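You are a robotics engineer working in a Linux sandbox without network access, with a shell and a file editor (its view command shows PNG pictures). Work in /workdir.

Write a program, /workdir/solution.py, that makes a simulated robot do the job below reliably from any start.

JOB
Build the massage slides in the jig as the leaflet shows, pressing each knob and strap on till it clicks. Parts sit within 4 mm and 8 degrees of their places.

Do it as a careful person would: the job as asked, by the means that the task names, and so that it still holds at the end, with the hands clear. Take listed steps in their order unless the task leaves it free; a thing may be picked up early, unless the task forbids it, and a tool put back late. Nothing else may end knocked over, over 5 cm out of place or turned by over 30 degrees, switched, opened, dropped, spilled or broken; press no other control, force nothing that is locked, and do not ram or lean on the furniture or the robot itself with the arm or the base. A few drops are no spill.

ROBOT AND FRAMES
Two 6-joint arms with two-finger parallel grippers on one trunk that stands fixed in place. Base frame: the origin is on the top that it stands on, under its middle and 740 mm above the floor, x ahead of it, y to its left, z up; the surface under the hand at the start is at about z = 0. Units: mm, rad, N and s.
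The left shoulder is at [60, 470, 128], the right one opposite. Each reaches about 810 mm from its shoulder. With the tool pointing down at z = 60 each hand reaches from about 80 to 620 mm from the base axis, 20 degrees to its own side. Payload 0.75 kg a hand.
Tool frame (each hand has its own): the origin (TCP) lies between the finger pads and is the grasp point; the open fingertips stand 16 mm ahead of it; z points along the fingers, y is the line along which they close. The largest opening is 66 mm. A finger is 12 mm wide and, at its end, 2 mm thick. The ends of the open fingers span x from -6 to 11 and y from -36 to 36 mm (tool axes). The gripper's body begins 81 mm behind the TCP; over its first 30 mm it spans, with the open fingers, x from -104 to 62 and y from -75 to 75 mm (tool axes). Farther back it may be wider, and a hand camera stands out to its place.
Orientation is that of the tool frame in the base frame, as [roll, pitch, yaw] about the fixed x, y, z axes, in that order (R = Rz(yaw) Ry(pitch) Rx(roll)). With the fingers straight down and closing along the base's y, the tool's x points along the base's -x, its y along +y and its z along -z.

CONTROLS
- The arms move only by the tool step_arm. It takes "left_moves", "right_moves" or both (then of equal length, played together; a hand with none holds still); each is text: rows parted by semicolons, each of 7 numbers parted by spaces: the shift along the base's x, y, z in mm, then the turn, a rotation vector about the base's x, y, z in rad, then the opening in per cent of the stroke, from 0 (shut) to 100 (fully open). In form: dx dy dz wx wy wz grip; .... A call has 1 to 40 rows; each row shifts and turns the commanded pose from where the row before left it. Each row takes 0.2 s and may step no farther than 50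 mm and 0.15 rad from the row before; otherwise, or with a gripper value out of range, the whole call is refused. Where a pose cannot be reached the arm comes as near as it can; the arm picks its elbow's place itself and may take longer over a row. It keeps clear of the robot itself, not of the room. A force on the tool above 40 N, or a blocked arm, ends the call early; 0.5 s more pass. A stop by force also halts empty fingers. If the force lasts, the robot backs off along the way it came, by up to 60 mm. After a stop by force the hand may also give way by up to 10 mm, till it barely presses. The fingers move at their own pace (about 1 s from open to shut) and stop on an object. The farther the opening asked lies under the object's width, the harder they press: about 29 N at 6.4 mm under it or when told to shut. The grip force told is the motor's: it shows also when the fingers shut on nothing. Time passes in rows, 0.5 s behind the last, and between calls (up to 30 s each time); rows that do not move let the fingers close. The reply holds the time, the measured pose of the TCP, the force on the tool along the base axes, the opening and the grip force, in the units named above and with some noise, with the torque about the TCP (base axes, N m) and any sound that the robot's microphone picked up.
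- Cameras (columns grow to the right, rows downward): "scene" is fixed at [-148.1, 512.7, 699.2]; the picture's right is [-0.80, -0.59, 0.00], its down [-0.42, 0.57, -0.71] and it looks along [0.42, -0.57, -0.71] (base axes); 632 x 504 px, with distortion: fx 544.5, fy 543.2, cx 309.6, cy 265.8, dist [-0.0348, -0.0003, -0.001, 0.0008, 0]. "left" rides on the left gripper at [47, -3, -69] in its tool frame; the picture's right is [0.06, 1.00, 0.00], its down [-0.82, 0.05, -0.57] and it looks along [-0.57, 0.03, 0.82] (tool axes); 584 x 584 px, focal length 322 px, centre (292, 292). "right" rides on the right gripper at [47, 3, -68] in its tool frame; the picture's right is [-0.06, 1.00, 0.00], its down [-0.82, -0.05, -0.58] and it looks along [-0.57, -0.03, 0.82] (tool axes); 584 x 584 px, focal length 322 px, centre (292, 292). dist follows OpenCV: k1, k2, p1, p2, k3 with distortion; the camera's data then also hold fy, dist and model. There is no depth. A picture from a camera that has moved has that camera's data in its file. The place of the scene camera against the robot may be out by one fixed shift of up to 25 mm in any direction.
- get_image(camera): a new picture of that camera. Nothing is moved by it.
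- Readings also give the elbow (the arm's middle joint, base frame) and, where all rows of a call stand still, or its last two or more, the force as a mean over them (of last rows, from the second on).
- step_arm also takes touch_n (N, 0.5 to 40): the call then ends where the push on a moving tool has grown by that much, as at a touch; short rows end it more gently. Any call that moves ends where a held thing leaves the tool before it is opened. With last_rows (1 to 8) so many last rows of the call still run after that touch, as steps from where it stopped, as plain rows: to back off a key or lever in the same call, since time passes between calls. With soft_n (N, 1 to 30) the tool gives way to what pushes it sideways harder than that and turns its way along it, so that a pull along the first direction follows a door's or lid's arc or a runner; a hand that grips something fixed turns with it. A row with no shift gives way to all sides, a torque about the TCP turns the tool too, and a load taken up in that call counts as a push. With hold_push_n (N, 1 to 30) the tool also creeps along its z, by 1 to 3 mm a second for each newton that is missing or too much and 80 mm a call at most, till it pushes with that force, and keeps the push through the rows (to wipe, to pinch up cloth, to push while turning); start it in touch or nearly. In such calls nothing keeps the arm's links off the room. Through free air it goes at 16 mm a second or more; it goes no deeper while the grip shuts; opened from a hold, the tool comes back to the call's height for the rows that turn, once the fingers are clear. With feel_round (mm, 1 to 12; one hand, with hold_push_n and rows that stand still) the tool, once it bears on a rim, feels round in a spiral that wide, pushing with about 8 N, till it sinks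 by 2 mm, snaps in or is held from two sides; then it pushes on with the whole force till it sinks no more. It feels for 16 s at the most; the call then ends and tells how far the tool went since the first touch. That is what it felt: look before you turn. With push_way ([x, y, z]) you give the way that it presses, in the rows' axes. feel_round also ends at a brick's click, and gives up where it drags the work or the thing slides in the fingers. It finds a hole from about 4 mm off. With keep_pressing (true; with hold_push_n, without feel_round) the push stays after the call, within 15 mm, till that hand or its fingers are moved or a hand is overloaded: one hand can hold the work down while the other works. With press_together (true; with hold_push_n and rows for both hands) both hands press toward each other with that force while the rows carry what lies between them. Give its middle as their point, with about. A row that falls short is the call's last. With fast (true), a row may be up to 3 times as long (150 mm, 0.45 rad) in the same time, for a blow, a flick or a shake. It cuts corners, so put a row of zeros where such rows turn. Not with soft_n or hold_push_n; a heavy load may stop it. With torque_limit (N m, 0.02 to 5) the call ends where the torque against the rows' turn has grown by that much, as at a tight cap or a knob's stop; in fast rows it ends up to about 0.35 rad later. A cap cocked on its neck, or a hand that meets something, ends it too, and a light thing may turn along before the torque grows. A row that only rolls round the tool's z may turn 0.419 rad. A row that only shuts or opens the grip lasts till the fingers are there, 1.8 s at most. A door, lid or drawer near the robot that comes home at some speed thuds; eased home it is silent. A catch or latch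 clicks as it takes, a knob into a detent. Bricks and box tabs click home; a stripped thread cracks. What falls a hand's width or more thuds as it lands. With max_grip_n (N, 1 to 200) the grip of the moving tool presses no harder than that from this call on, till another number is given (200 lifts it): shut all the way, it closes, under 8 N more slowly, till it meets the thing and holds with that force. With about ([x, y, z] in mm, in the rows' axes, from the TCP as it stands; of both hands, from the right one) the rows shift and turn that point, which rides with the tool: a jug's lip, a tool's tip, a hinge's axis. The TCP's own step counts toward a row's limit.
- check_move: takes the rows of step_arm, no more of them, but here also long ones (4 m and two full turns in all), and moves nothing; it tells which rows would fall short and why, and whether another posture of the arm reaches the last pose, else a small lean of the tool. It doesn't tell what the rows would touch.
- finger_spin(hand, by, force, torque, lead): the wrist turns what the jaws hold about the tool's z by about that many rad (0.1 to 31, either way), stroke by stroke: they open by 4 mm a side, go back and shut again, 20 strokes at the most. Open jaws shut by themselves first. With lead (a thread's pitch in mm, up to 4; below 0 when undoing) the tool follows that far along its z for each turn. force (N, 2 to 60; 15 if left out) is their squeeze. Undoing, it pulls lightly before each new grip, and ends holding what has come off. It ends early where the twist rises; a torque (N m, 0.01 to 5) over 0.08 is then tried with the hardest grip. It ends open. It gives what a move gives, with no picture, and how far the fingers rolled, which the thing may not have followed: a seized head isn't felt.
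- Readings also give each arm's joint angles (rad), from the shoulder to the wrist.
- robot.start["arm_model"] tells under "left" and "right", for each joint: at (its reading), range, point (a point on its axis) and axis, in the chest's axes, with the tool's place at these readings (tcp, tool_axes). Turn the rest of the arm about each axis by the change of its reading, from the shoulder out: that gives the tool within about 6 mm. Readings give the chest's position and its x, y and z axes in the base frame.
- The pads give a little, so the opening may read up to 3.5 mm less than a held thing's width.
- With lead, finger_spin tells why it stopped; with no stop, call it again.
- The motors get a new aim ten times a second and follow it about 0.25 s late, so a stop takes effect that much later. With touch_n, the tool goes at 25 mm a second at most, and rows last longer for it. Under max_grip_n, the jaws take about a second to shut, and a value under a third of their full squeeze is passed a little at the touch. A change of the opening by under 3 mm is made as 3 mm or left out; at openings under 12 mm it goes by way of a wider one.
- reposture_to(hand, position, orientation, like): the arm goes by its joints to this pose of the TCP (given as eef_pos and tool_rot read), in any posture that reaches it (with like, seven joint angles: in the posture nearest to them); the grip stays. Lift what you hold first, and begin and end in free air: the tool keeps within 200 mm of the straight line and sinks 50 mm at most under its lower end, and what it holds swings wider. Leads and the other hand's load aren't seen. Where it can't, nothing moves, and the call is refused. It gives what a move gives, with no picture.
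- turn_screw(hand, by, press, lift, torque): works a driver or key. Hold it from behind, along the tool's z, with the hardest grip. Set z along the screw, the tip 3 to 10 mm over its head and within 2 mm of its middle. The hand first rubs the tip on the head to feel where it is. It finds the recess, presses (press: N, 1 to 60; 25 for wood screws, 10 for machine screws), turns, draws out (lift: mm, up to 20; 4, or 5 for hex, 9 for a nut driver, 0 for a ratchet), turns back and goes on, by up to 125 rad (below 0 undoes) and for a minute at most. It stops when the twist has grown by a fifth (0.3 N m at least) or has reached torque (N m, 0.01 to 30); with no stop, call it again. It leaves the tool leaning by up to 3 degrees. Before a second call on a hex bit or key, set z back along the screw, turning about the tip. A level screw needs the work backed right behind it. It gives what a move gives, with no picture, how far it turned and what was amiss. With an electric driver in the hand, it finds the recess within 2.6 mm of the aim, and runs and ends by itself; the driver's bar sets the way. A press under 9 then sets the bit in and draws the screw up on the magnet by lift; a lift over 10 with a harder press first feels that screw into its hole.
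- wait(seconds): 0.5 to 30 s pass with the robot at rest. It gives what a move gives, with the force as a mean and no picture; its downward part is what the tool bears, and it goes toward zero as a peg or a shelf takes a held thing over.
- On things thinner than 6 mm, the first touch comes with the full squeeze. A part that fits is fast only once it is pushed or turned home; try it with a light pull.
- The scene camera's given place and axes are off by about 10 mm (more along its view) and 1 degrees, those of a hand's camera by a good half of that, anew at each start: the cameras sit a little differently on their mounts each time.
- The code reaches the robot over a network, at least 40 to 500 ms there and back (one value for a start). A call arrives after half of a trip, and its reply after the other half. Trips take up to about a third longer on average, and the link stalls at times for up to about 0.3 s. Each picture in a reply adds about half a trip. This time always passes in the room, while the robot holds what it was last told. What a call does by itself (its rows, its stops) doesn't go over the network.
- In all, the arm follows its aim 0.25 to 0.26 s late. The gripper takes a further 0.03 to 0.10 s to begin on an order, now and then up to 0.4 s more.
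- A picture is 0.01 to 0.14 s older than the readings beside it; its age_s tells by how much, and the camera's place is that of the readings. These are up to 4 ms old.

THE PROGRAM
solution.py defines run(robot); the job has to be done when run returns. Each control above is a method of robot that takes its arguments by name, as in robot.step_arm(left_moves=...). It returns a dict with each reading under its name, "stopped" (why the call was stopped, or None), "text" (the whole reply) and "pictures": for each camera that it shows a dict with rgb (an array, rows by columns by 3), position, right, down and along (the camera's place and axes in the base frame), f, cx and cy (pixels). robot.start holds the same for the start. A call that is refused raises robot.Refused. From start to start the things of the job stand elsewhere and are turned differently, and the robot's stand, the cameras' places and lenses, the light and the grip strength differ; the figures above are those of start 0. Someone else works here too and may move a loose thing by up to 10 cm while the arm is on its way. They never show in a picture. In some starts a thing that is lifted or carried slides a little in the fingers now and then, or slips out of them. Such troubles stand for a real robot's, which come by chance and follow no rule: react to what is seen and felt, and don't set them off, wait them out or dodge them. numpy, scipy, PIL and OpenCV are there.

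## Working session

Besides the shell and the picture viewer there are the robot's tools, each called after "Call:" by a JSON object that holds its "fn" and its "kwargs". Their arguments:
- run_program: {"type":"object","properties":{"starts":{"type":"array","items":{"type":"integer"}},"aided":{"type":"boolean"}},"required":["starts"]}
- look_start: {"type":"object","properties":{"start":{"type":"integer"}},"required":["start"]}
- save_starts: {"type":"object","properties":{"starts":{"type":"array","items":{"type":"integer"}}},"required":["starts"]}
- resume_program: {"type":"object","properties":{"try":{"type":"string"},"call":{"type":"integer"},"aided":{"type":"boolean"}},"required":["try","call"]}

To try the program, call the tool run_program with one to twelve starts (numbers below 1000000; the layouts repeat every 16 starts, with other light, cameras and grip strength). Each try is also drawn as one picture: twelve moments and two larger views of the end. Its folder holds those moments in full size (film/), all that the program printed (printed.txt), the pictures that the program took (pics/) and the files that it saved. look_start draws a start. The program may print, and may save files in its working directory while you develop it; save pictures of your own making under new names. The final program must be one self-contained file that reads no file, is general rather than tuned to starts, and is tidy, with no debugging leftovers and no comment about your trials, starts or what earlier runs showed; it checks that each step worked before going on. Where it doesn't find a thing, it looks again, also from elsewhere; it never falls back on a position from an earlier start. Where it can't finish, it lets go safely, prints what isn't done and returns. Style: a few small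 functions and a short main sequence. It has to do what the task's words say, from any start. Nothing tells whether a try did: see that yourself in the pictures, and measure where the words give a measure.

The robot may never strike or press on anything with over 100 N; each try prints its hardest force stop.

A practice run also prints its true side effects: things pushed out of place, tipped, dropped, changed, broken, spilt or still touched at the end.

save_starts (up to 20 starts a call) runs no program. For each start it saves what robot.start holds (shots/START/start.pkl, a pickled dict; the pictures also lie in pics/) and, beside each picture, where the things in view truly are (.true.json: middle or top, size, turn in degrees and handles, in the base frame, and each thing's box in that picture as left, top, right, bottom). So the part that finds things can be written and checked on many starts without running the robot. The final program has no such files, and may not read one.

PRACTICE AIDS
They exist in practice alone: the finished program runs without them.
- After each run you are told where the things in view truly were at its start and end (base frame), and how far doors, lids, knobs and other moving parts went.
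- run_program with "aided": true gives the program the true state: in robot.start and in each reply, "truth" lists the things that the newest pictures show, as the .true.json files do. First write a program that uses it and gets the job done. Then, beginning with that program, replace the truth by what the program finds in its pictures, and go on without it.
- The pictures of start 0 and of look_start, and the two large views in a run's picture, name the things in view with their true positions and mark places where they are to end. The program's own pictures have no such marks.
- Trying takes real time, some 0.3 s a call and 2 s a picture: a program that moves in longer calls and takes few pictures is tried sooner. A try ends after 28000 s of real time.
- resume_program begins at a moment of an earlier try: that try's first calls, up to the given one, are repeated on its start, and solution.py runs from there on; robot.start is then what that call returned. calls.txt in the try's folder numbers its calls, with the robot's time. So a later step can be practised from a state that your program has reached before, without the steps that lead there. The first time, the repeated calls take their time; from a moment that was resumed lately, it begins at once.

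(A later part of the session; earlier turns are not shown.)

View /workdir/tmp/a.png

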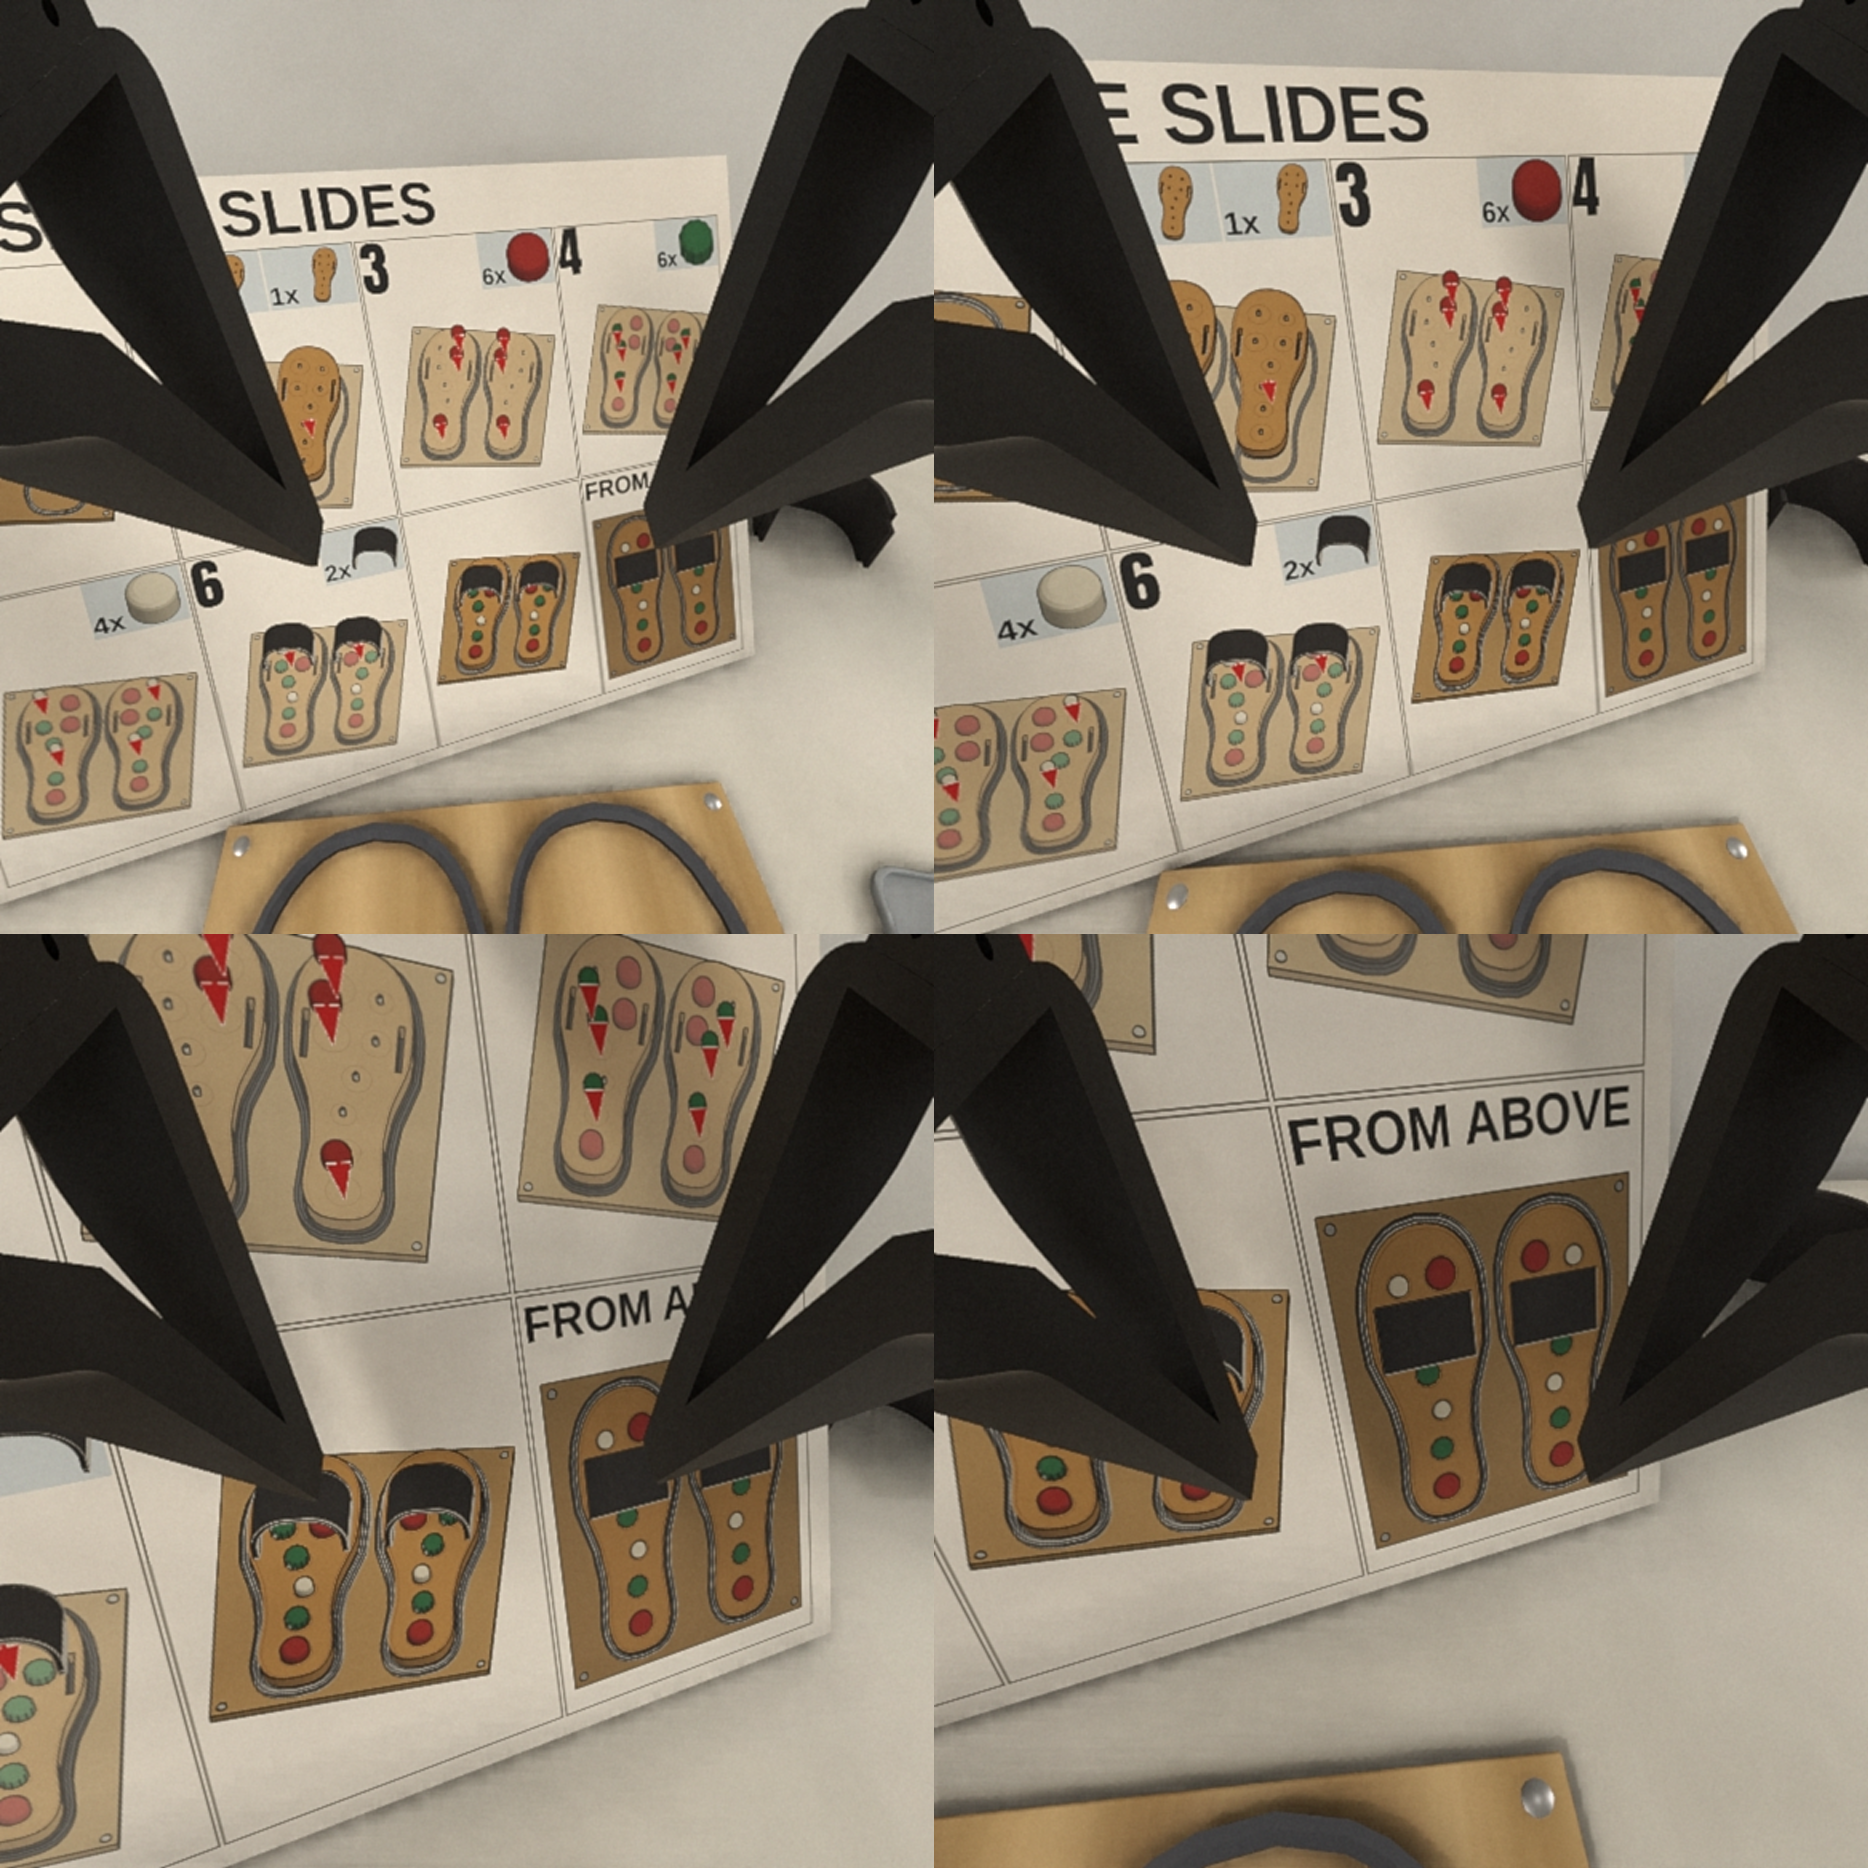

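View /workdir/tmp/b.png

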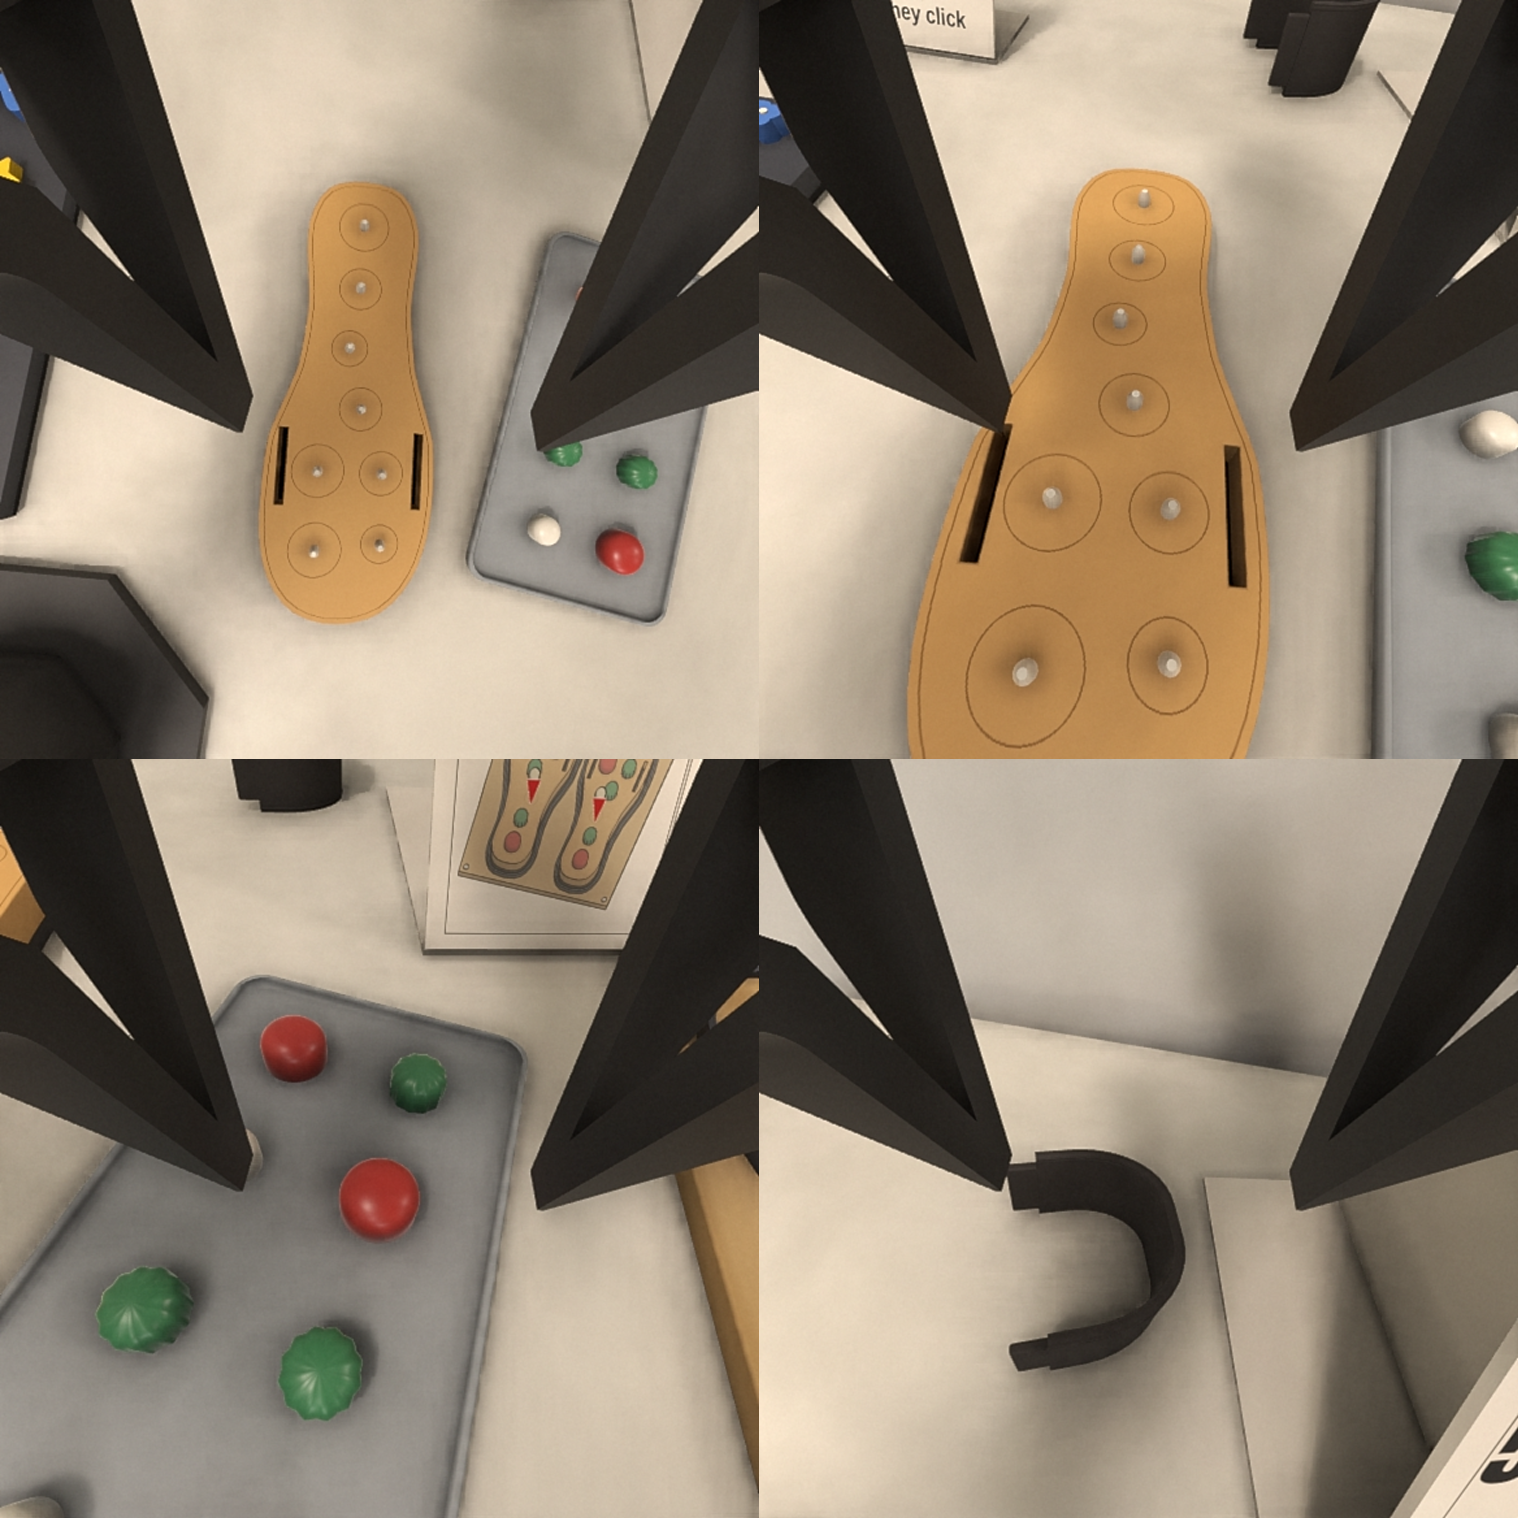

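```bash
cd /workdir
cat > solution.py <<'EOF'
import numpy as np, pickle, time
from scipy.spatial.transform import Rotation as Rot

def pose(r, h):
    return np.array(r[h+'_eef_pos'], float), Rot.from_euler('xyz', r[h+'_tool_rot'])

def down(yaw=0, pitch=0, roll=0):
    return Rot.from_euler('z', yaw, degrees=True)*Rot.from_euler('y', pitch, degrees=True)*Rot.from_euler('x', roll, degrees=True)*Rot.from_matrix(np.diag([-1,1,-1.]))

def run(robot):
    st = {'r': robot.start}
    log=[]
    cmd={h:list(pose(robot.start,h)) for h in ('left','right')}
    def go(h, p, R, g=100, tag='', hold=0, **k):
        p0, R0 = cmd[h]
        d = np.array(p)-p0; w = (R*R0.inv()).as_rotvec()
        n = int(max(1, np.ceil(np.linalg.norm(d)/35), np.ceil(np.linalg.norm(w)/0.12)))
        row = ' '.join('%.5f' % v for v in [*(d/n), *(w/n), g])
        r = robot.step_arm(**{h+'_moves': ';'.join([row]*n+['0 0 0 0 0 0 %g'%g]*hold)}, **k)
        cmd[h]=[np.array(p,float),R]
        st['r'] = r
        pm,Rm=pose(r,h)
        print(tag,h, np.round(p,1), 'err',np.round(pm-p,1), np.round(np.degrees((Rm*R.inv()).as_rotvec()),1), r[h+'_contact_force'], r['stopped'], r['clock'], 'REACH' if 'reach' in r['text'] else '')
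        log.append(dict(kind='move',tag=tag,h=h,p=np.array(p,float),R=R.as_matrix(),r={k:v for k,v in r.items() if k!='pictures'}))
        return r
    def pic(h,tag=''):
        r = robot.wait(seconds=0.5)
        q = robot.get_image(camera=h)
        log.append(dict(kind='pic',tag=tag,h=h,r={k:v for k,v in r.items() if k!='pictures'},pic=q['pictures'][h],truth=q.get('truth')))
    go('right', [280, -350, 280], down(0))
    go('left', [330, 0, 200], down(0))
    for i in range(3): go('left', [330, 0, 200], down(0),tag='zero')
    go('left', [330, 0, 100], down(0))
    for i in range(2): go('left', [330, 0, 100], down(0),tag='zero')
    p=np.array([330,0,100.])
    for ax in range(3):
        for s in [1]*8+[-1]*16+[1]*8:
            p=p.copy(); p[ax]+=s*1.5
            go('left',p,down(0),tag='ax%d'%ax)
    # views of the jig
    for p,yaw,pitch,roll in [([330,-60,220],0,30,0),([330,-60,150],0,30,0),([300,-60,150],0,0,0),([300,-60,200],60,20,0),([330,-60,200],-60,20,0),([330,-80,200],-90,20,0),
          ([330,-40,200],90,20,0),([330,-40,100],0,0,0),([280,-40,80],0,0,0),([380,-40,80],0,0,0),([380,-120,80],0,0,0),([280,-120,80],0,0,0),([280,-40,120],0,-20,0),([330,-60,160],0,20,20),([330,-60,160],0,20,-20),([330,-60,160],-130,20,0),([330,-60,220],0,30,0)]:
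        go('left',p,down(yaw,pitch,roll),tag='jig'); pic('left','jig')
    go('left', [330, 300, 250], down(0,30)); pic('left','sole')
    go('left', [330, 300, 150], down(0,30)); pic('left','sole')
    t=[t for t in log[-1]['truth'] if t['name'].startswith('left-foot')][0]
    c=np.array(t['centre']); c[2]=0
    for d,yaw,pitch,roll in [([0,0,130],0,33,0),([0,0,100],0,33,0),([0,0,100],0,0,0),([0,0,100],-90,10,0),([0,0,100],90,10,0),([-40,0,70],0,0,0),([50,0,70],0,0,0),([0,-20,70],-90,-25,0),([0,0,100],-150,10,0)]:
        go('left',c+d,down(yaw,pitch,roll),tag='sole'); pic('left','sole')
    go('left', [330, 300, 250], down(0,30))
    for g in (100,80,60,40,30,20,10,0):
        go('left', [450, 400, 250], down(0,-60),g=g,hold=4); pic('left','finger')
    go('left', [330, 400, 250], down(0,0))
    for p,yaw,pitch,roll in [([330,-60,220],0,30,0),([330,-60,150],0,30,0),([300,-60,150],0,0,0),([300,-60,200],60,20,0),([330,-60,200],-60,20,0),([330,-80,200],-90,20,0),
          ([330,-40,200],90,20,0),([330,-40,100],0,0,0),([280,-40,80],0,0,0),([380,-40,80],0,0,0),([380,-120,80],0,0,0),([280,-120,80],0,0,0),([280,-40,120],0,-20,0),([330,-60,160],0,20,20),([330,-60,160],0,20,-20),([330,-60,160],130,20,0),([330,-60,220],0,30,0)]:
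        go('right',p,down(yaw,pitch,roll),tag='jig'); pic('right','jig')
    pickle.dump(log,open('log.pkl','wb'))
EOF
```

```text
(no output)
```

Call:
{"fn": "run_program", "kwargs": {"starts": [0], "aided": true}}

```text
start 0: the program ran to its end; ended at 317 s after 265 calls; force stops 5, the hardest at 48 N; side effects: none; picture: runs/004_start0/film.png
truly, at the start (base frame, mm): left-foot massage sole middle [277.0, 312.0, 15.0], turned 94.0 degrees; right-foot massage sole middle [358.0, -502.0, 15.0], turned 77.0 degrees; large red knob middle [299.0, 129.0, 12.0], turned -99.0 degrees; ribbed green knob middle [347.0, 121.0, 11.0], turned -99.0 degrees; small white knob middle [307.0, 176.0, 11.0], turned -99.0 degrees; ribbed green knob middle [260.0, 184.0, 11.0], turned -99.0 degrees; large red knob middle [205.0, 144.0, 12.0], turned -99.0 degrees; ribbed green knob middle [252.0, 137.0, 11.0], turned -99.0 degrees; large red knob middle [354.0, 168.0, 12.0], turned -99.0 degrees; small white knob middle [212.0, 192.0, 11.0], turned -99.0 degrees; sandal strap middle [606.0, 232.0, 26.0], turned 15.0 degrees; large red knob middle [313.0, -344.0, 12.0], turned -103.0 degrees; ribbed green knob middle [231.0, -275.0, 11.0], turned -103.0 degrees; small white knob middle [220.0, -321.0, 11.0], turned -103.0 degrees; ribbed green knob middle [277.0, -286.0, 11.0], turned -103.0 degrees; large red knob middle [266.0, -333.0, 12.0], turned -103.0 degrees
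truly, at the end (base frame, mm): left-foot massage sole middle [300.0, 307.0, 15.0], turned 103.0 degrees; right-foot massage sole middle [358.0, -502.0, 15.0], turned 77.0 degrees; large red knob middle [299.0, 129.0, 12.0], turned -99.0 degrees; ribbed green knob middle [347.0, 121.0, 11.0], turned -99.0 degrees; small white knob middle [307.0, 176.0, 11.0], turned -99.0 degrees; ribbed green knob middle [260.0, 184.0, 11.0], turned -99.0 degrees; large red knob middle [205.0, 144.0, 12.0], turned -99.0 degrees; ribbed green knob middle [252.0, 137.0, 11.0], turned -99.0 degrees; large red knob middle [354.0, 168.0, 12.0], turned -99.0 degrees; small white knob middle [212.0, 192.0, 11.0], turned -99.0 degrees; sandal strap middle [606.0, 232.0, 26.0], turned 15.0 degrees; large red knob middle [313.0, -344.0, 12.0], turned -103.0 degrees; ribbed green knob middle [231.0, -275.0, 11.0], turned -103.0 degrees; small white knob middle [220.0, -321.0, 11.0], turned -103.0 degrees; ribbed green knob middle [277.0, -286.0, 11.0], turned -103.0 degrees; large red knob middle [266.0, -333.0, 12.0], turned -103.0 degrees
 left [450 400 250] err [-48.2  60.  -46.2] [-90.4  -2.1  85.6] [4.9, -2.9, 1.4] None 220.4 
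 left [450 400 250] err [-48.2  61.1 -46.1] [-90.4  -2.4  85.3] [5.1, -1.6, 1.8] None 223.9 
 left [450 400 250] err [-48.5  60.9 -46.4] [-90.6  -2.6  85.5] [5.3, -0.1, 0.3] None 227.4 
 left [450 400 250] err [-48.4  60.3 -46.7] [-90.6  -2.3  85.1] [4.1, -1.3, 1.7] None 230.8 
 left [450 400 250] err [-48.7  60.6 -46.8] [-90.7  -2.5  85.3] [3.9, -0.8, 0.6] None 234.4 
 left [450 400 250] err [-48.9  60.7 -46.8] [-90.8  -2.6  85.3] [3.9, -0.2, 0.8] None 237.9 
 left [450 400 250] err [-49.5  60.2 -46.8] [-90.6  -2.2  85.2] [1.6, -1.2, -0.1] None 241.4 
 left [450 400 250] err [-49.5  60.3 -46.5] [-90.6  -2.3  85.1] [2.5, -1.9, 0.7] None 244.8 
 left [330 400 250] err [-50.   61.3 -42.1] [ 27.5  -3.  121.6] [-5.2, 0.3, -3.4] None 248.9 
jig right [330 -60 220] err [ 3.9  0.3 -2.5] [ 3.2 -3.6 -3.2] [-18.8, -16.0, -18.2] None 251.4 REACH
jig right [330 -60 150] err [ -1.9 -10.7 -10.8] [-0.8 -0.2 -0.6] [10.2, 12.4, 0.5] None 254.1 
jig right [300 -60 150] err [ -3.9 -11.1  -9.6] [-0.7 -0.3  0.2] [5.7, 9.2, 1.2] None 257.4 
jig right [300 -60 200] err [ -4.3 -12.8   3.7] [ 1.6  0.4 -1. ] [-7.5, -11.9, -5.7] None 261.7 
jig right [330 -60 200] err [ -1.6  -9.9 -11.4] [-3.1 -0.1  0.1] [8.1, 9.3, 2.3] None 267.6 
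jig right [330 -80 200] err [ -1.4 -10.   -8.8] [-3.5  0.3 -0.3] [6.7, 7.5, 1.7] None 270.9 
jig right [330 -40 200] err [  4.3 -13.3  -2.3] [  6.2  -0.4 -61.2] [-16.4, -19.1, -17.2] None 277.0 REACH
jig right [330 -40 100] err [ -4.2 -26.6  -9.7] [ 17.7  -2.2 -56.5] [6.1, 8.1, -0.6] None 282.1 
jig right [280 -40  80] err [ -3.1 -29.2  -7.6] [ 18.1  -2.4 -56.6] [4.4, 7.7, -0.8] None 284.8 
jig right [380 -40  80] err [ -8.1 -29.8   2.3] [ 19.6  -2.4 -56.4] [-5.0, -7.4, -0.7] None 287.6 
jig right [ 380 -120   80] err [ -6.5 -25.4  -8.3] [ 18.2  -1.8 -56.5] [6.8, 5.1, -0.8] None 290.5 
jig right [ 280 -120   80] err [ -2.8 -28.1  -4.2] [ 18.6  -2.2 -56.7] [4.6, 5.6, -1.2] None 293.4 
jig right [280 -40 120] err [ -6.4 -32.2  -0.4] [ 37.7  -2.  -46.6] [-1.8, -6.9, -0.4] None 296.3 
jig right [330 -60 160] err [ -7.3 -29.9   1.9] [ -0.3  16.5 -57.8] [-5.4, -4.8, -1.8] None 300.0 
jig right [330 -60 160] err [ -5.  -28.4   3.1] [  0.8 -21.4 -56.4] [-8.0, -8.8, -3.6] None 303.5 
jig right [330 -60 160] err [ -4.  -26.1   1.9] [  1.2   1.7 -60.7] [3.5, 4.9, 4.4] None 309.6 
jig right [330 -60 220] err [ -1.9 -23.6 -10.6] [-12.9  -2.1 -58.5] [8.9, 8.2, 3.4] None 315.6
```

```bash
cd /workdir/runs/004_start0; ls; cut -c1-150 printed.txt | head -140 | sed 's/ left / /; s/None//'
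```

```text
calls.txt
film
film.png
log.pkl
pics
printed.txt
solution.py
 right [ 280 -350  280] err [2.7 4.3 3.2] [ 0.3  0.3 -0.1] [4.6, 3.1, 4.2]  2.0 
 [330   0 200] err [-1.9  3.2  0.2] [0.1 0.1 0.1] [-3.8, 5.6, -2.2]  3.9 
zero [330   0 200] err [-1.6  2.4  2. ] [-0.4 -0.2  0.1] [1.6, -2.7, 4.2]  4.8 
zero [330   0 200] err [-1.6  2.3  1.7] [-0.4 -0.2  0.1] [2.4, -3.4, 3.2]  5.7 
zero [330   0 200] err [-1.7  2.3  1.5] [-0.3 -0.2  0.1] [2.2, -2.5, 3.5]  6.7 
 [330   0 100] err [-2.5  4.8 -9.8] [1.1 0.6 0.3] [2.9, -7.4, 0.5]  8.0 
zero [330   0 100] err [ -3.1   6.1 -12.1] [1.4 0.8 0.3] [-1.8, 2.9, -2.0]  8.9 
zero [330   0 100] err [ -3.    5.9 -11.7] [1.3 0.8 0.3] [-1.1, 3.6, -2.8]  9.8 
ax0 [331.5   0.  100. ] err [-3.5  4.1 -9.8] [0.9 0.5 0.2] [-3.9, 5.3, -3.6]  10.8 
ax0 [333.   0. 100.] err [-4.3  3.5 -8.5] [0.7 0.4 0.1] [-4.2, 5.7, -3.5]  11.7 
ax0 [334.5   0.  100. ] err [-4.3  2.  -4.1] [0.3 0.1 0.1] [-4.9, 7.9, -3.7]  12.6 
ax0 [336.   0. 100.] err [-4.2  2.2 -3. ] [0.2 0.1 0.1] [-5.5, 8.7, -3.5]  13.6 
ax0 [337.5   0.  100. ] err [-4.8  2.2 -2. ] [0.  0.  0.1] [-6.7, 9.6, -2.6]  14.6 
ax0 [339.   0. 100.] err [-4.3  1.9  0.7] [-0.2 -0.1  0.1] [-6.8, 10.5, -2.9]  15.5 
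ax0 [340.5   0.  100. ] err [-4.2  2.6  0.9] [-0.2 -0.2  0.1] [-4.9, 7.8, -2.4]  16.4 
ax0 [342.   0. 100.] err [-4.   2.3  1.6] [-0.3 -0.2  0.2] [-7.0, 10.9, -2.2]  17.3 
ax0 [340.5   0.  100. ] err [-2.2  2.4  1.5] [-0.3 -0.2  0.2] [-3.2, 3.6, 0.5]  18.2 
ax0 [339.   0. 100.] err [-0.6  2.4  1.3] [-0.3 -0.2  0.2] [1.3, -3.3, 2.9]  19.1 
ax0 [337.5   0.  100. ] err [ 0.3  2.8 -0.7] [-0.2 -0.1  0.2] [4.0, -4.3, 2.1]  20.1 
ax0 [336.   0. 100.] err [ 0.2  3.1 -2.1] [0.  0.  0.2] [3.2, -5.5, 2.7]  21.0 
ax0 [334.5   0.  100. ] err [-0.4  3.  -4.8] [0.2 0.1 0.2] [4.3, -6.1, 1.8]  21.9 
ax0 [333.   0. 100.] err [-0.1  2.6 -4.9] [0.3 0.1 0.2] [4.4, -6.7, 3.0]  22.8 
ax0 [331.5   0.  100. ] err [-0.6  3.  -7.6] [0.5 0.3 0.2] [4.6, -7.9, 2.3]  23.8 
ax0 [330.   0. 100.] err [-0.2  3.3 -9.4] [0.7 0.3 0.2] [7.0, -9.4, 1.6]  24.7 
ax0 [328.5   0.  100. ] err [ -0.2   3.  -10.6] [0.8 0.4 0.2] [6.7, -9.2, 2.0]  25.6 
ax0 [327.   0. 100.] err [ -0.6   3.1 -12.3] [0.9 0.5 0.2] [6.2, -9.8, 0.7]  26.5 
ax0 [325.5   0.  100. ] err [ -0.2   2.6 -12.4] [1.  0.5 0.2] [5.3, -9.5, 1.4]  27.4 
ax0 [324.   0. 100.] err [  0.3   3.1 -14.8] [1.1 0.6 0.2] [6.7, -11.5, 0.8]  28.4 
ax0 [322.5   0.  100. ] err [ -0.6   3.  -16.7] [1.3 0.7 0.3] [7.3, -12.4, 0.7]  29.3 
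ax0 [321.   0. 100.] err [ -0.7   3.5 -17.5] [1.4 0.7 0.3] [7.5, -13.0, 1.0]  30.2 
ax0 [319.5   0.  100. ] err [ -0.3   3.3 -17.2] [1.4 0.7 0.2] [7.0, -12.4, 0.3]  31.2 
ax0 [318.   0. 100.] err [ -0.6   3.9 -17. ] [1.4 0.7 0.2] [7.5, -12.5, 0.9]  32.2 
ax0 [319.5   0.  100. ] err [ -2.2   3.9 -16.8] [1.4 0.7 0.2] [5.1, -9.3, -0.1]  33.1 
ax0 [321.   0. 100.] err [ -3.7   3.8 -16.5] [1.4 0.7 0.2] [1.8, -4.3, -2.0]  34.0 
ax0 [322.5   0.  100. ] err [ -4.3   4.3 -16.1] [1.3 0.7 0.2] [-2.8, 2.7, -4.5]  35.0 
ax0 [324.   0. 100.] err [ -4.3   3.7 -13.7] [1.1 0.5 0.2] [-3.6, 4.3, -3.6]  35.9 
ax0 [325.5   0.  100. ] err [ -4.1   3.7 -12. ] [0.9 0.5 0.2] [-2.8, 4.8, -3.4]  36.8 
ax0 [327.   0. 100.] err [-4.4  3.7 -9.9] [0.8 0.4 0.2] [-2.9, 5.3, -3.6]  37.8 
ax0 [328.5   0.  100. ] err [-4.3  2.8 -7.6] [0.6 0.3 0.2] [-3.2, 6.5, -2.9]  38.7 
ax0 [330.   0. 100.] err [-3.9  2.7 -4.5] [0.4 0.1 0.1] [-5.4, 8.2, -2.5]  39.6 
ax1 [330.    1.5 100. ] err [-3.8  1.3 -4.3] [0.3 0.1 0.2] [1.7, -2.6, 0.2]  40.6 
ax1 [330.   3. 100.] err [-3.7  0.8 -6.3] [0.5 0.2 0.1] [3.4, -8.4, 1.6]  41.5 
ax1 [330.    4.5 100. ] err [-4.3  0.4 -8.6] [0.7 0.3 0.1] [4.4, -8.7, 3.0]  42.5 
ax1 [330.   6. 100.] err [ -3.4   0.9 -11.3] [0.9 0.5 0.1] [6.5, -9.5, 1.5]  43.4 
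ax1 [330.    7.5 100. ] err [ -4.1   0.9 -14.7] [1.3 0.6 0.1] [6.0, -11.8, 0.9]  44.3 
ax1 [330.   9. 100.] err [ -4.1   1.4 -16.3] [1.4 0.7 0.1] [6.7, -12.0, 0.7]  45.2 
ax1 [330.   10.5 100. ] err [ -4.2   1.4 -16.8] [1.4 0.7 0.1] [7.1, -12.2, 0.9]  46.2 
ax1 [330.  12. 100.] err [ -3.6   2.  -16.3] [1.4 0.7 0.1] [6.4, -12.0, 0.7]  47.1 
ax1 [330.   10.5 100. ] err [ -3.5   3.5 -16.1] [1.4 0.7 0.1] [2.8, -3.3, -1.4]  48.0 
ax1 [330.   9. 100.] err [ -3.3   4.8 -15.5] [1.3 0.7 0.1] [-2.2, 2.4, -3.5]  49.0 
ax1 [330.    7.5 100. ] err [ -2.1   4.7 -11.6] [0.9 0.5 0.1] [-2.3, 4.8, -2.4]  49.9 
ax1 [330.   6. 100.] err [-1.8  5.  -8.9] [0.7 0.3 0.2] [-3.2, 5.6, -2.6]  50.8 
ax1 [330.    4.5 100. ] err [-1.1  4.7 -5. ] [0.3 0.1 0.2] [-4.9, 7.5, -2.7]  51.7 
ax1 [330.   3. 100.] err [-1.   5.1 -3.1] [0.2 0.  0.2] [-5.2, 8.3, -2.9]  52.6 
ax1 [330.    1.5 100. ] err [-1.1  4.7 -0.5] [-0.1 -0.1  0.2] [-5.0, 10.7, -3.1]  53.6 
ax1 [330.   0. 100.] err [-1.1  4.7  1.3] [-0.3 -0.2  0.2] [-5.7, 10.7, -2.3]  54.5 
ax1 [330.   -1.5 100. ] err [-0.7  5.   1.1] [-0.2 -0.2  0.2] [-5.5, 10.5, -2.2]  55.4 
ax1 [330.  -3. 100.] err [-0.8  5.   1.6] [-0.2 -0.2  0.2] [-5.9, 12.0, -2.1]  56.3 
ax1 [330.   -4.5 100. ] err [-1.   4.6  0.7] [-0.2 -0.2  0.2] [-7.1, 11.7, -1.8]  57.3 
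ax1 [330.  -6. 100.] err [-1.6  5.2  1.1] [-0.2 -0.2  0.2] [-5.8, 11.3, -2.5]  58.2 
ax1 [330.   -7.5 100. ] err [-1.4  4.5  0.8] [-0.3 -0.3  0.2] [-6.1, 12.0, -2.7]  59.3 
ax1 [330.  -9. 100.] err [-0.7  4.6  0.9] [-0.3 -0.2  0.2] [-6.5, 11.8, -2.7]  60.2 
ax1 [330.  -10.5 100. ] err [-0.5  4.2  1.2] [-0.2 -0.2  0.2] [-6.4, 12.3, -2.5]  61.1 
ax1 [330. -12. 100.] err [-0.8  4.8  0.8] [-0.2 -0.2  0.2] [-7.4, 12.4, -1.5]  62.2 
ax1 [330.  -10.5 100. ] err [-0.8  3.1  1. ] [-0.2 -0.2  0.2] [1.6, -2.4, 1.8]  63.1 
ax1 [330.  -9. 100.] err [-1.4  2.5 -1.9] [-0.  -0.1  0.2] [2.7, -6.2, 2.0]  64.0 
ax1 [330.   -7.5 100. ] err [-1.8  1.8 -4.3] [0.2 0.  0.2] [4.4, -6.4, 3.2]  64.9 
ax1 [330.  -6. 100.] err [-2.3  1.2 -6.4] [0.4 0.1 0.2] [4.6, -8.7, 2.7]  65.9 
ax1 [330.   -4.5 100. ] err [ -3.4   1.6 -11.1] [0.8 0.4 0.2] [6.1, -10.7, 1.8]  66.8 
ax1 [330.  -3. 100.] err [ -3.5   1.9 -14.3] [1.1 0.5 0.2] [6.3, -12.2, 0.8]  67.7 
ax1 [330.   -1.5 100. ] err [ -3.4   1.6 -16.1] [1.3 0.6 0.2] [6.2, -12.5, 1.5]  68.7 
ax1 [330.   0. 100.] err [ -3.1   2.1 -17.5] [1.5 0.7 0.1] [6.8, -12.9, 0.7]  69.6 
ax2 [330.    0.  101.5] err [ -3.1   2.5 -18.8] [1.5 0.7 0.1] [6.1, -11.0, 0.5]  70.5 
ax2 [330.   0. 103.] err [ -3.1   2.8 -20.3] [1.6 0.8 0.1] [2.4, -5.0, -2.8]  71.4 
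ax2 [330.    0.  104.5] err [ -3.3   3.1 -20.4] [1.6 0.8 0.2] [2.6, -5.2, -2.1]  72.3 
ax2 [330.   0. 106.] err [ -3.5   3.7 -20.9] [1.8 0.9 0.2] [-1.2, 1.7, -3.7]  73.2 
ax2 [330.    0.  107.5] err [ -3.7   4.1 -21.9] [1.8 0.9 0.2] [-0.2, -0.1, -3.2]  74.2 
ax2 [330.   0. 109.] err [ -3.5   3.9 -21.1] [1.8 0.9 0.2] [0.4, -3.3, -2.9]  75.2 
ax2 [330.    0.  110.5] err [ -3.8   4.4 -21.9] [1.9 1.  0.2] [-0.8, 0.4, -3.5]  76.2 
ax2 [330.   0. 112.] err [ -3.4   4.1 -21.4] [1.8 0.9 0.2] [0.3, 1.5, -3.7]  77.1 
ax2 [330.    0.  110.5] err [ -3.3   4.  -19.2] [1.7 0.9 0.2] [3.5, -5.5, -2.5]  78.0 
ax2 [330.   0. 109.] err [ -3.2   3.8 -17.3] [1.7 0.8 0.2] [-0.3, -0.5, -2.0]  79.0 
ax2 [330.    0.  107.5] err [ -2.5   2.6 -15.6] [1.3 0.6 0.2] [5.0, -8.4, 1.5]  79.9 
ax2 [330.   0. 106.] err [ -2.3   2.3 -13.9] [1.2 0.6 0.2] [5.0, -9.1, 1.2]  80.8 
ax2 [330.    0.  104.5] err [ -2.4   2.7 -14.6] [1.1 0.5 0.2] [6.1, -12.2, 1.3]  81.8 
ax2 [330.   0. 103.] err [ -2.3   2.7 -14.2] [1.2 0.6 0.2] [6.6, -11.8, 1.3]  82.7 
ax2 [330.    0.  101.5] err [ -2.3   2.7 -12.6] [1.1 0.5 0.2] [3.6, -8.3, 0.5]  83.7 
ax2 [330.   0. 100.] err [ -2.2   2.2 -11.2] [0.9 0.4 0.2] [5.4, -10.0, 0.9]  84.6 
ax2 [330.    0.   98.5] err [ -2.    2.4 -11. ] [0.9 0.4 0.2] [6.3, -10.6, 1.1]  85.5 
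ax2 [330.   0.  97.] err [ -2.3   2.7 -11.1] [0.9 0.4 0.2] [6.1, -9.6, 0.9]  86.4 
ax2 [330.    0.   95.5] err [ -2.1   2.4 -10. ] [0.8 0.4 0.2] [4.2, -7.2, 0.7]  87.3 
ax2 [330.   0.  94.] err [ -2.    2.5 -10.4] [0.8 0.3 0.2] [5.0, -9.3, 1.0]  88.3 
ax2 [330.    0.   92.5] err [-2.1  2.8 -9.7] [0.8 0.3 0.2] [5.5, -9.5, 1.3]  89.2 
ax2 [330.   0.  91.] err [-2.3  3.3 -9.4] [0.8 0.3 0.2] [5.0, -8.5, 1.6]  90.2 
ax2 [330.    0.   89.5] err [-2.5  3.2 -9.8] [0.8 0.4 0.2] [4.5, -7.0, 0.0]  91.1 
ax2 [330.   0.  88.] err [-2.4  3.1 -8.3] [0.8 0.3 0.2] [3.9, -7.6, 1.1]  92.0 
ax2 [330.    0.   89.5] err [-2.4  3.2 -9.7] [0.8 0.3 0.2] [2.2, -3.3, 0.3]  92.9 
ax2 [330.   0.  91.] err [ -2.4   3.2 -11.1] [0.8 0.3 0.2] [0.7, -0.2, -0.9]  93.9 
ax2 [330.    0.   92.5] err [ -2.7   3.6 -11.3] [0.9 0.4 0.2] [-4.1, 5.3, -3.1]  94.9 
ax2 [330.   0.  94.] err [ -2.8   3.7 -12.2] [0.9 0.4 0.2] [-3.3, 6.0, -2.3]  95.8 
ax2 [330.    0.   95.5] err [ -2.7   3.8 -12.6] [1.  0.4 0.2] [-2.8, 4.5, -4.0]  96.8 
ax2 [330.   0.  97.] err [ -2.8   4.  -13.2] [1.  0.5 0.2] [-2.4, 5.0, -2.6]  97.7 
ax2 [330.    0.   98.5] err [ -2.8   4.1 -13.6] [1.1 0.5 0.2] [-1.7, 4.8, -3.3]  98.6 
ax2 [330.   0. 100.] err [ -3.1   4.2 -14.1] [1.2 0.6 0.2] [-2.8, 4.4, -3.5]  99.5 
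jig [330 -60 220] err [ -3.   45.1 -89. ] [  0.5 -21.   -0.1] [-3.2, 4.2, -0.6]  100.7 REACH
jig [330 -60 150] err [ -2.6  44.7 -90.5] [ -0.  -21.1   0.2] [5.0, -6.7, 1.2]  103.5 
jig [300 -60 150] err [  -2.1   47.9 -100.9] [  1.3 -20.3  -0.2] [5.0, -11.2, -1.6]  106.7 
jig [300 -60 200] err [ -2.9  46.4 -83.7] [ 19.5 -11.9  -0.3] [-5.4, 12.7, -2.9]  111.0 
jig [330 -60 200] err [ -3.8  45.4 -83.1] [-18.5  -9.6   0.4] [-7.3, 12.2, -2.9]  116.9 
jig [330 -80 200] err [  1.9  45.4 -81.3] [-21.4   1.3   0.6] [-4.3, 8.6, -2.4]  120.2 
jig [330 -40 200] err [  -2.5   43.8 -101.5] [24.3  0.  -0.4] [4.3, -8.6, -1.3]  127.9 
jig [330 -40 100] err [  6.8  47.5 -75.1] [ -0.6 -22.    1.4] [4.8, -2.4, 9.9]  132.9 
jig [280 -40  80] err [ 38.   48.6 -55.4] [ -2.8 -24.3   4.9] [20.1, -4.5, 17.8]  135.7 
jig [380 -40  80] err [-54.9  40.8 -55.7] [ -2.1 -21.8  -1. ] [1.1, -0.1, 0.0] stopped in row 3 (left hand): the force on the tool passed its lim
jig [ 380 -120   80] err [-51.3 109.5 -54.3] [  0.6 -20.8  -0.4] [0.8, -3.3, 5.3] stopped in row 3 (left hand): the force on the tool passed its 
jig [ 280 -120   80] err [-41.3 110.  -53.6] [  0.2 -21.8   0.7] [6.5, -8.9, 0.8]  144.3 
jig [280 -40 120] err [-52.3  54.3 -85.8] [-1.1 -9.9 -0.1] [0.9, 3.0, -1.9] stopped in row 3 (left hand): the force on the tool passed its limit 
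jig [330 -60 160] err [-54.8  54.4 -88.9] [ -1.9 -11.   -2.2] [-3.1, 4.9, 0.5]  150.9 REACH
jig [330 -60 160] err [ -57.3   56.8 -104.1] [ 2.6 -9.2  4.8] [4.7, -8.2, -0.6]  154.5 
jig [330 -60 160] err [-52.7  54.5 -92.9] [-6.3  9.5  2.8] [3.2, -7.3, 1.8]  160.8 
jig [330 -60 220] err [ -53.7   52.3 -104.1] [  1.1 -10.2   1.4] [7.8, -14.1, 2.0]  166.8 
 [330 300 250] err [-51.2  49.6 -84.8] [ -1.  -10.3   2.1] [6.6, -3.0, 0.8]  171.3 
 [330 300 150] err [-53.9  52.5 -76.7] [ -1.4 -11.5   2.3] [0.4, 1.2, 2.3]  174.2 
sole [277. 312. 130.] err [-54.   52.5 -81.9] [ -0.6 -10.5   2.1] [7.2, -2.8, -1.8]  176.8 
sole [277. 312. 100.] err [-54.   50.9 -70.9] [ -1.6 -11.6   2.5] [1.1, 0.7, 2.6] stopped in row 1 (left hand): the force on the tool passed its 
sole [277. 312. 100.] err [-52.2  50.4 -68.4] [ -2.5 -11.3   0.9] [2.5, -2.8, 5.7]  183.0 
sole [277. 312. 100.] err [-53.7  51.3 -67.7] [-12.5   2.4   3. ] [-3.7, 3.0, 6.2]  188.1 
sole [277. 312. 100.] err [-51.1  50.5 -65.9] [12.  -3.   0.1] [-3.3, 2.8, 7.1]  195.8 
sole [237. 312.  70.] err [-16.2  47.  -41.2] [-3.5 -9.7 55.1] [11.6, 5.5, 27.7]  199.4 REACH
sole [327. 312.  70.] err [-86.5  44.1 -39.7] [-3.8 -9.  52.7] [6.3, 0.7, 3.7] stopped in row 3 (left hand): the force on the tool passed its lim
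sole [277. 292.  70.] err [-50.1  61.  -41.8] [ -1.4  26.5 122. ] [4.2, -4.4, -0.7]  205.2 REACH
sole [277. 312. 100.] err [-49.5  60.1 -40.7] [-42.1 -21.3 115.7] [4.4, -4.0, -1.7]  209.4 
 [330 300 250] err [-50.8  61.5 -42.8] [84.6 -3.3 91. ] [-5.8, 2.6, -2.1]  216.1 
 [450 400 250] err [-48.2  60.  -46.2] [-90.4  -2.1  85.6] [4.9, -2.9, 1.4]  220.4 
 [450 400 250] err [-48.2  61.1 -46.1] [-90.4  -2.4  85.3] [5.1, -1.6, 1.8]  223.9 
 [450 400 250] err [-48.5  60.9 -46.4] [-90.6  -2.6  85.5] [5.3, -0.1, 0.3]  227.4 
 [450 400 250] err [-48.4  60.3 -46.7] [-90.6  -2.3  85.1] [4.1, -1.3, 1.7]  230.8 
 [450 400 250] err [-48.7  60.6 -46.8] [-90.7  -2.5  85.3] [3.9, -0.8, 0.6]  234.4 
 [450 400 250] err [-48.9  60.7 -46.8] [-90.8  -2.6  85.3] [3.9, -0.2, 0.8]  237.9 
 [450 400 250] err [-49.5  60.2 -46.8] [-90.6  -2.2  85.2] [1.6, -1.2, -0.1]  241.4 
```

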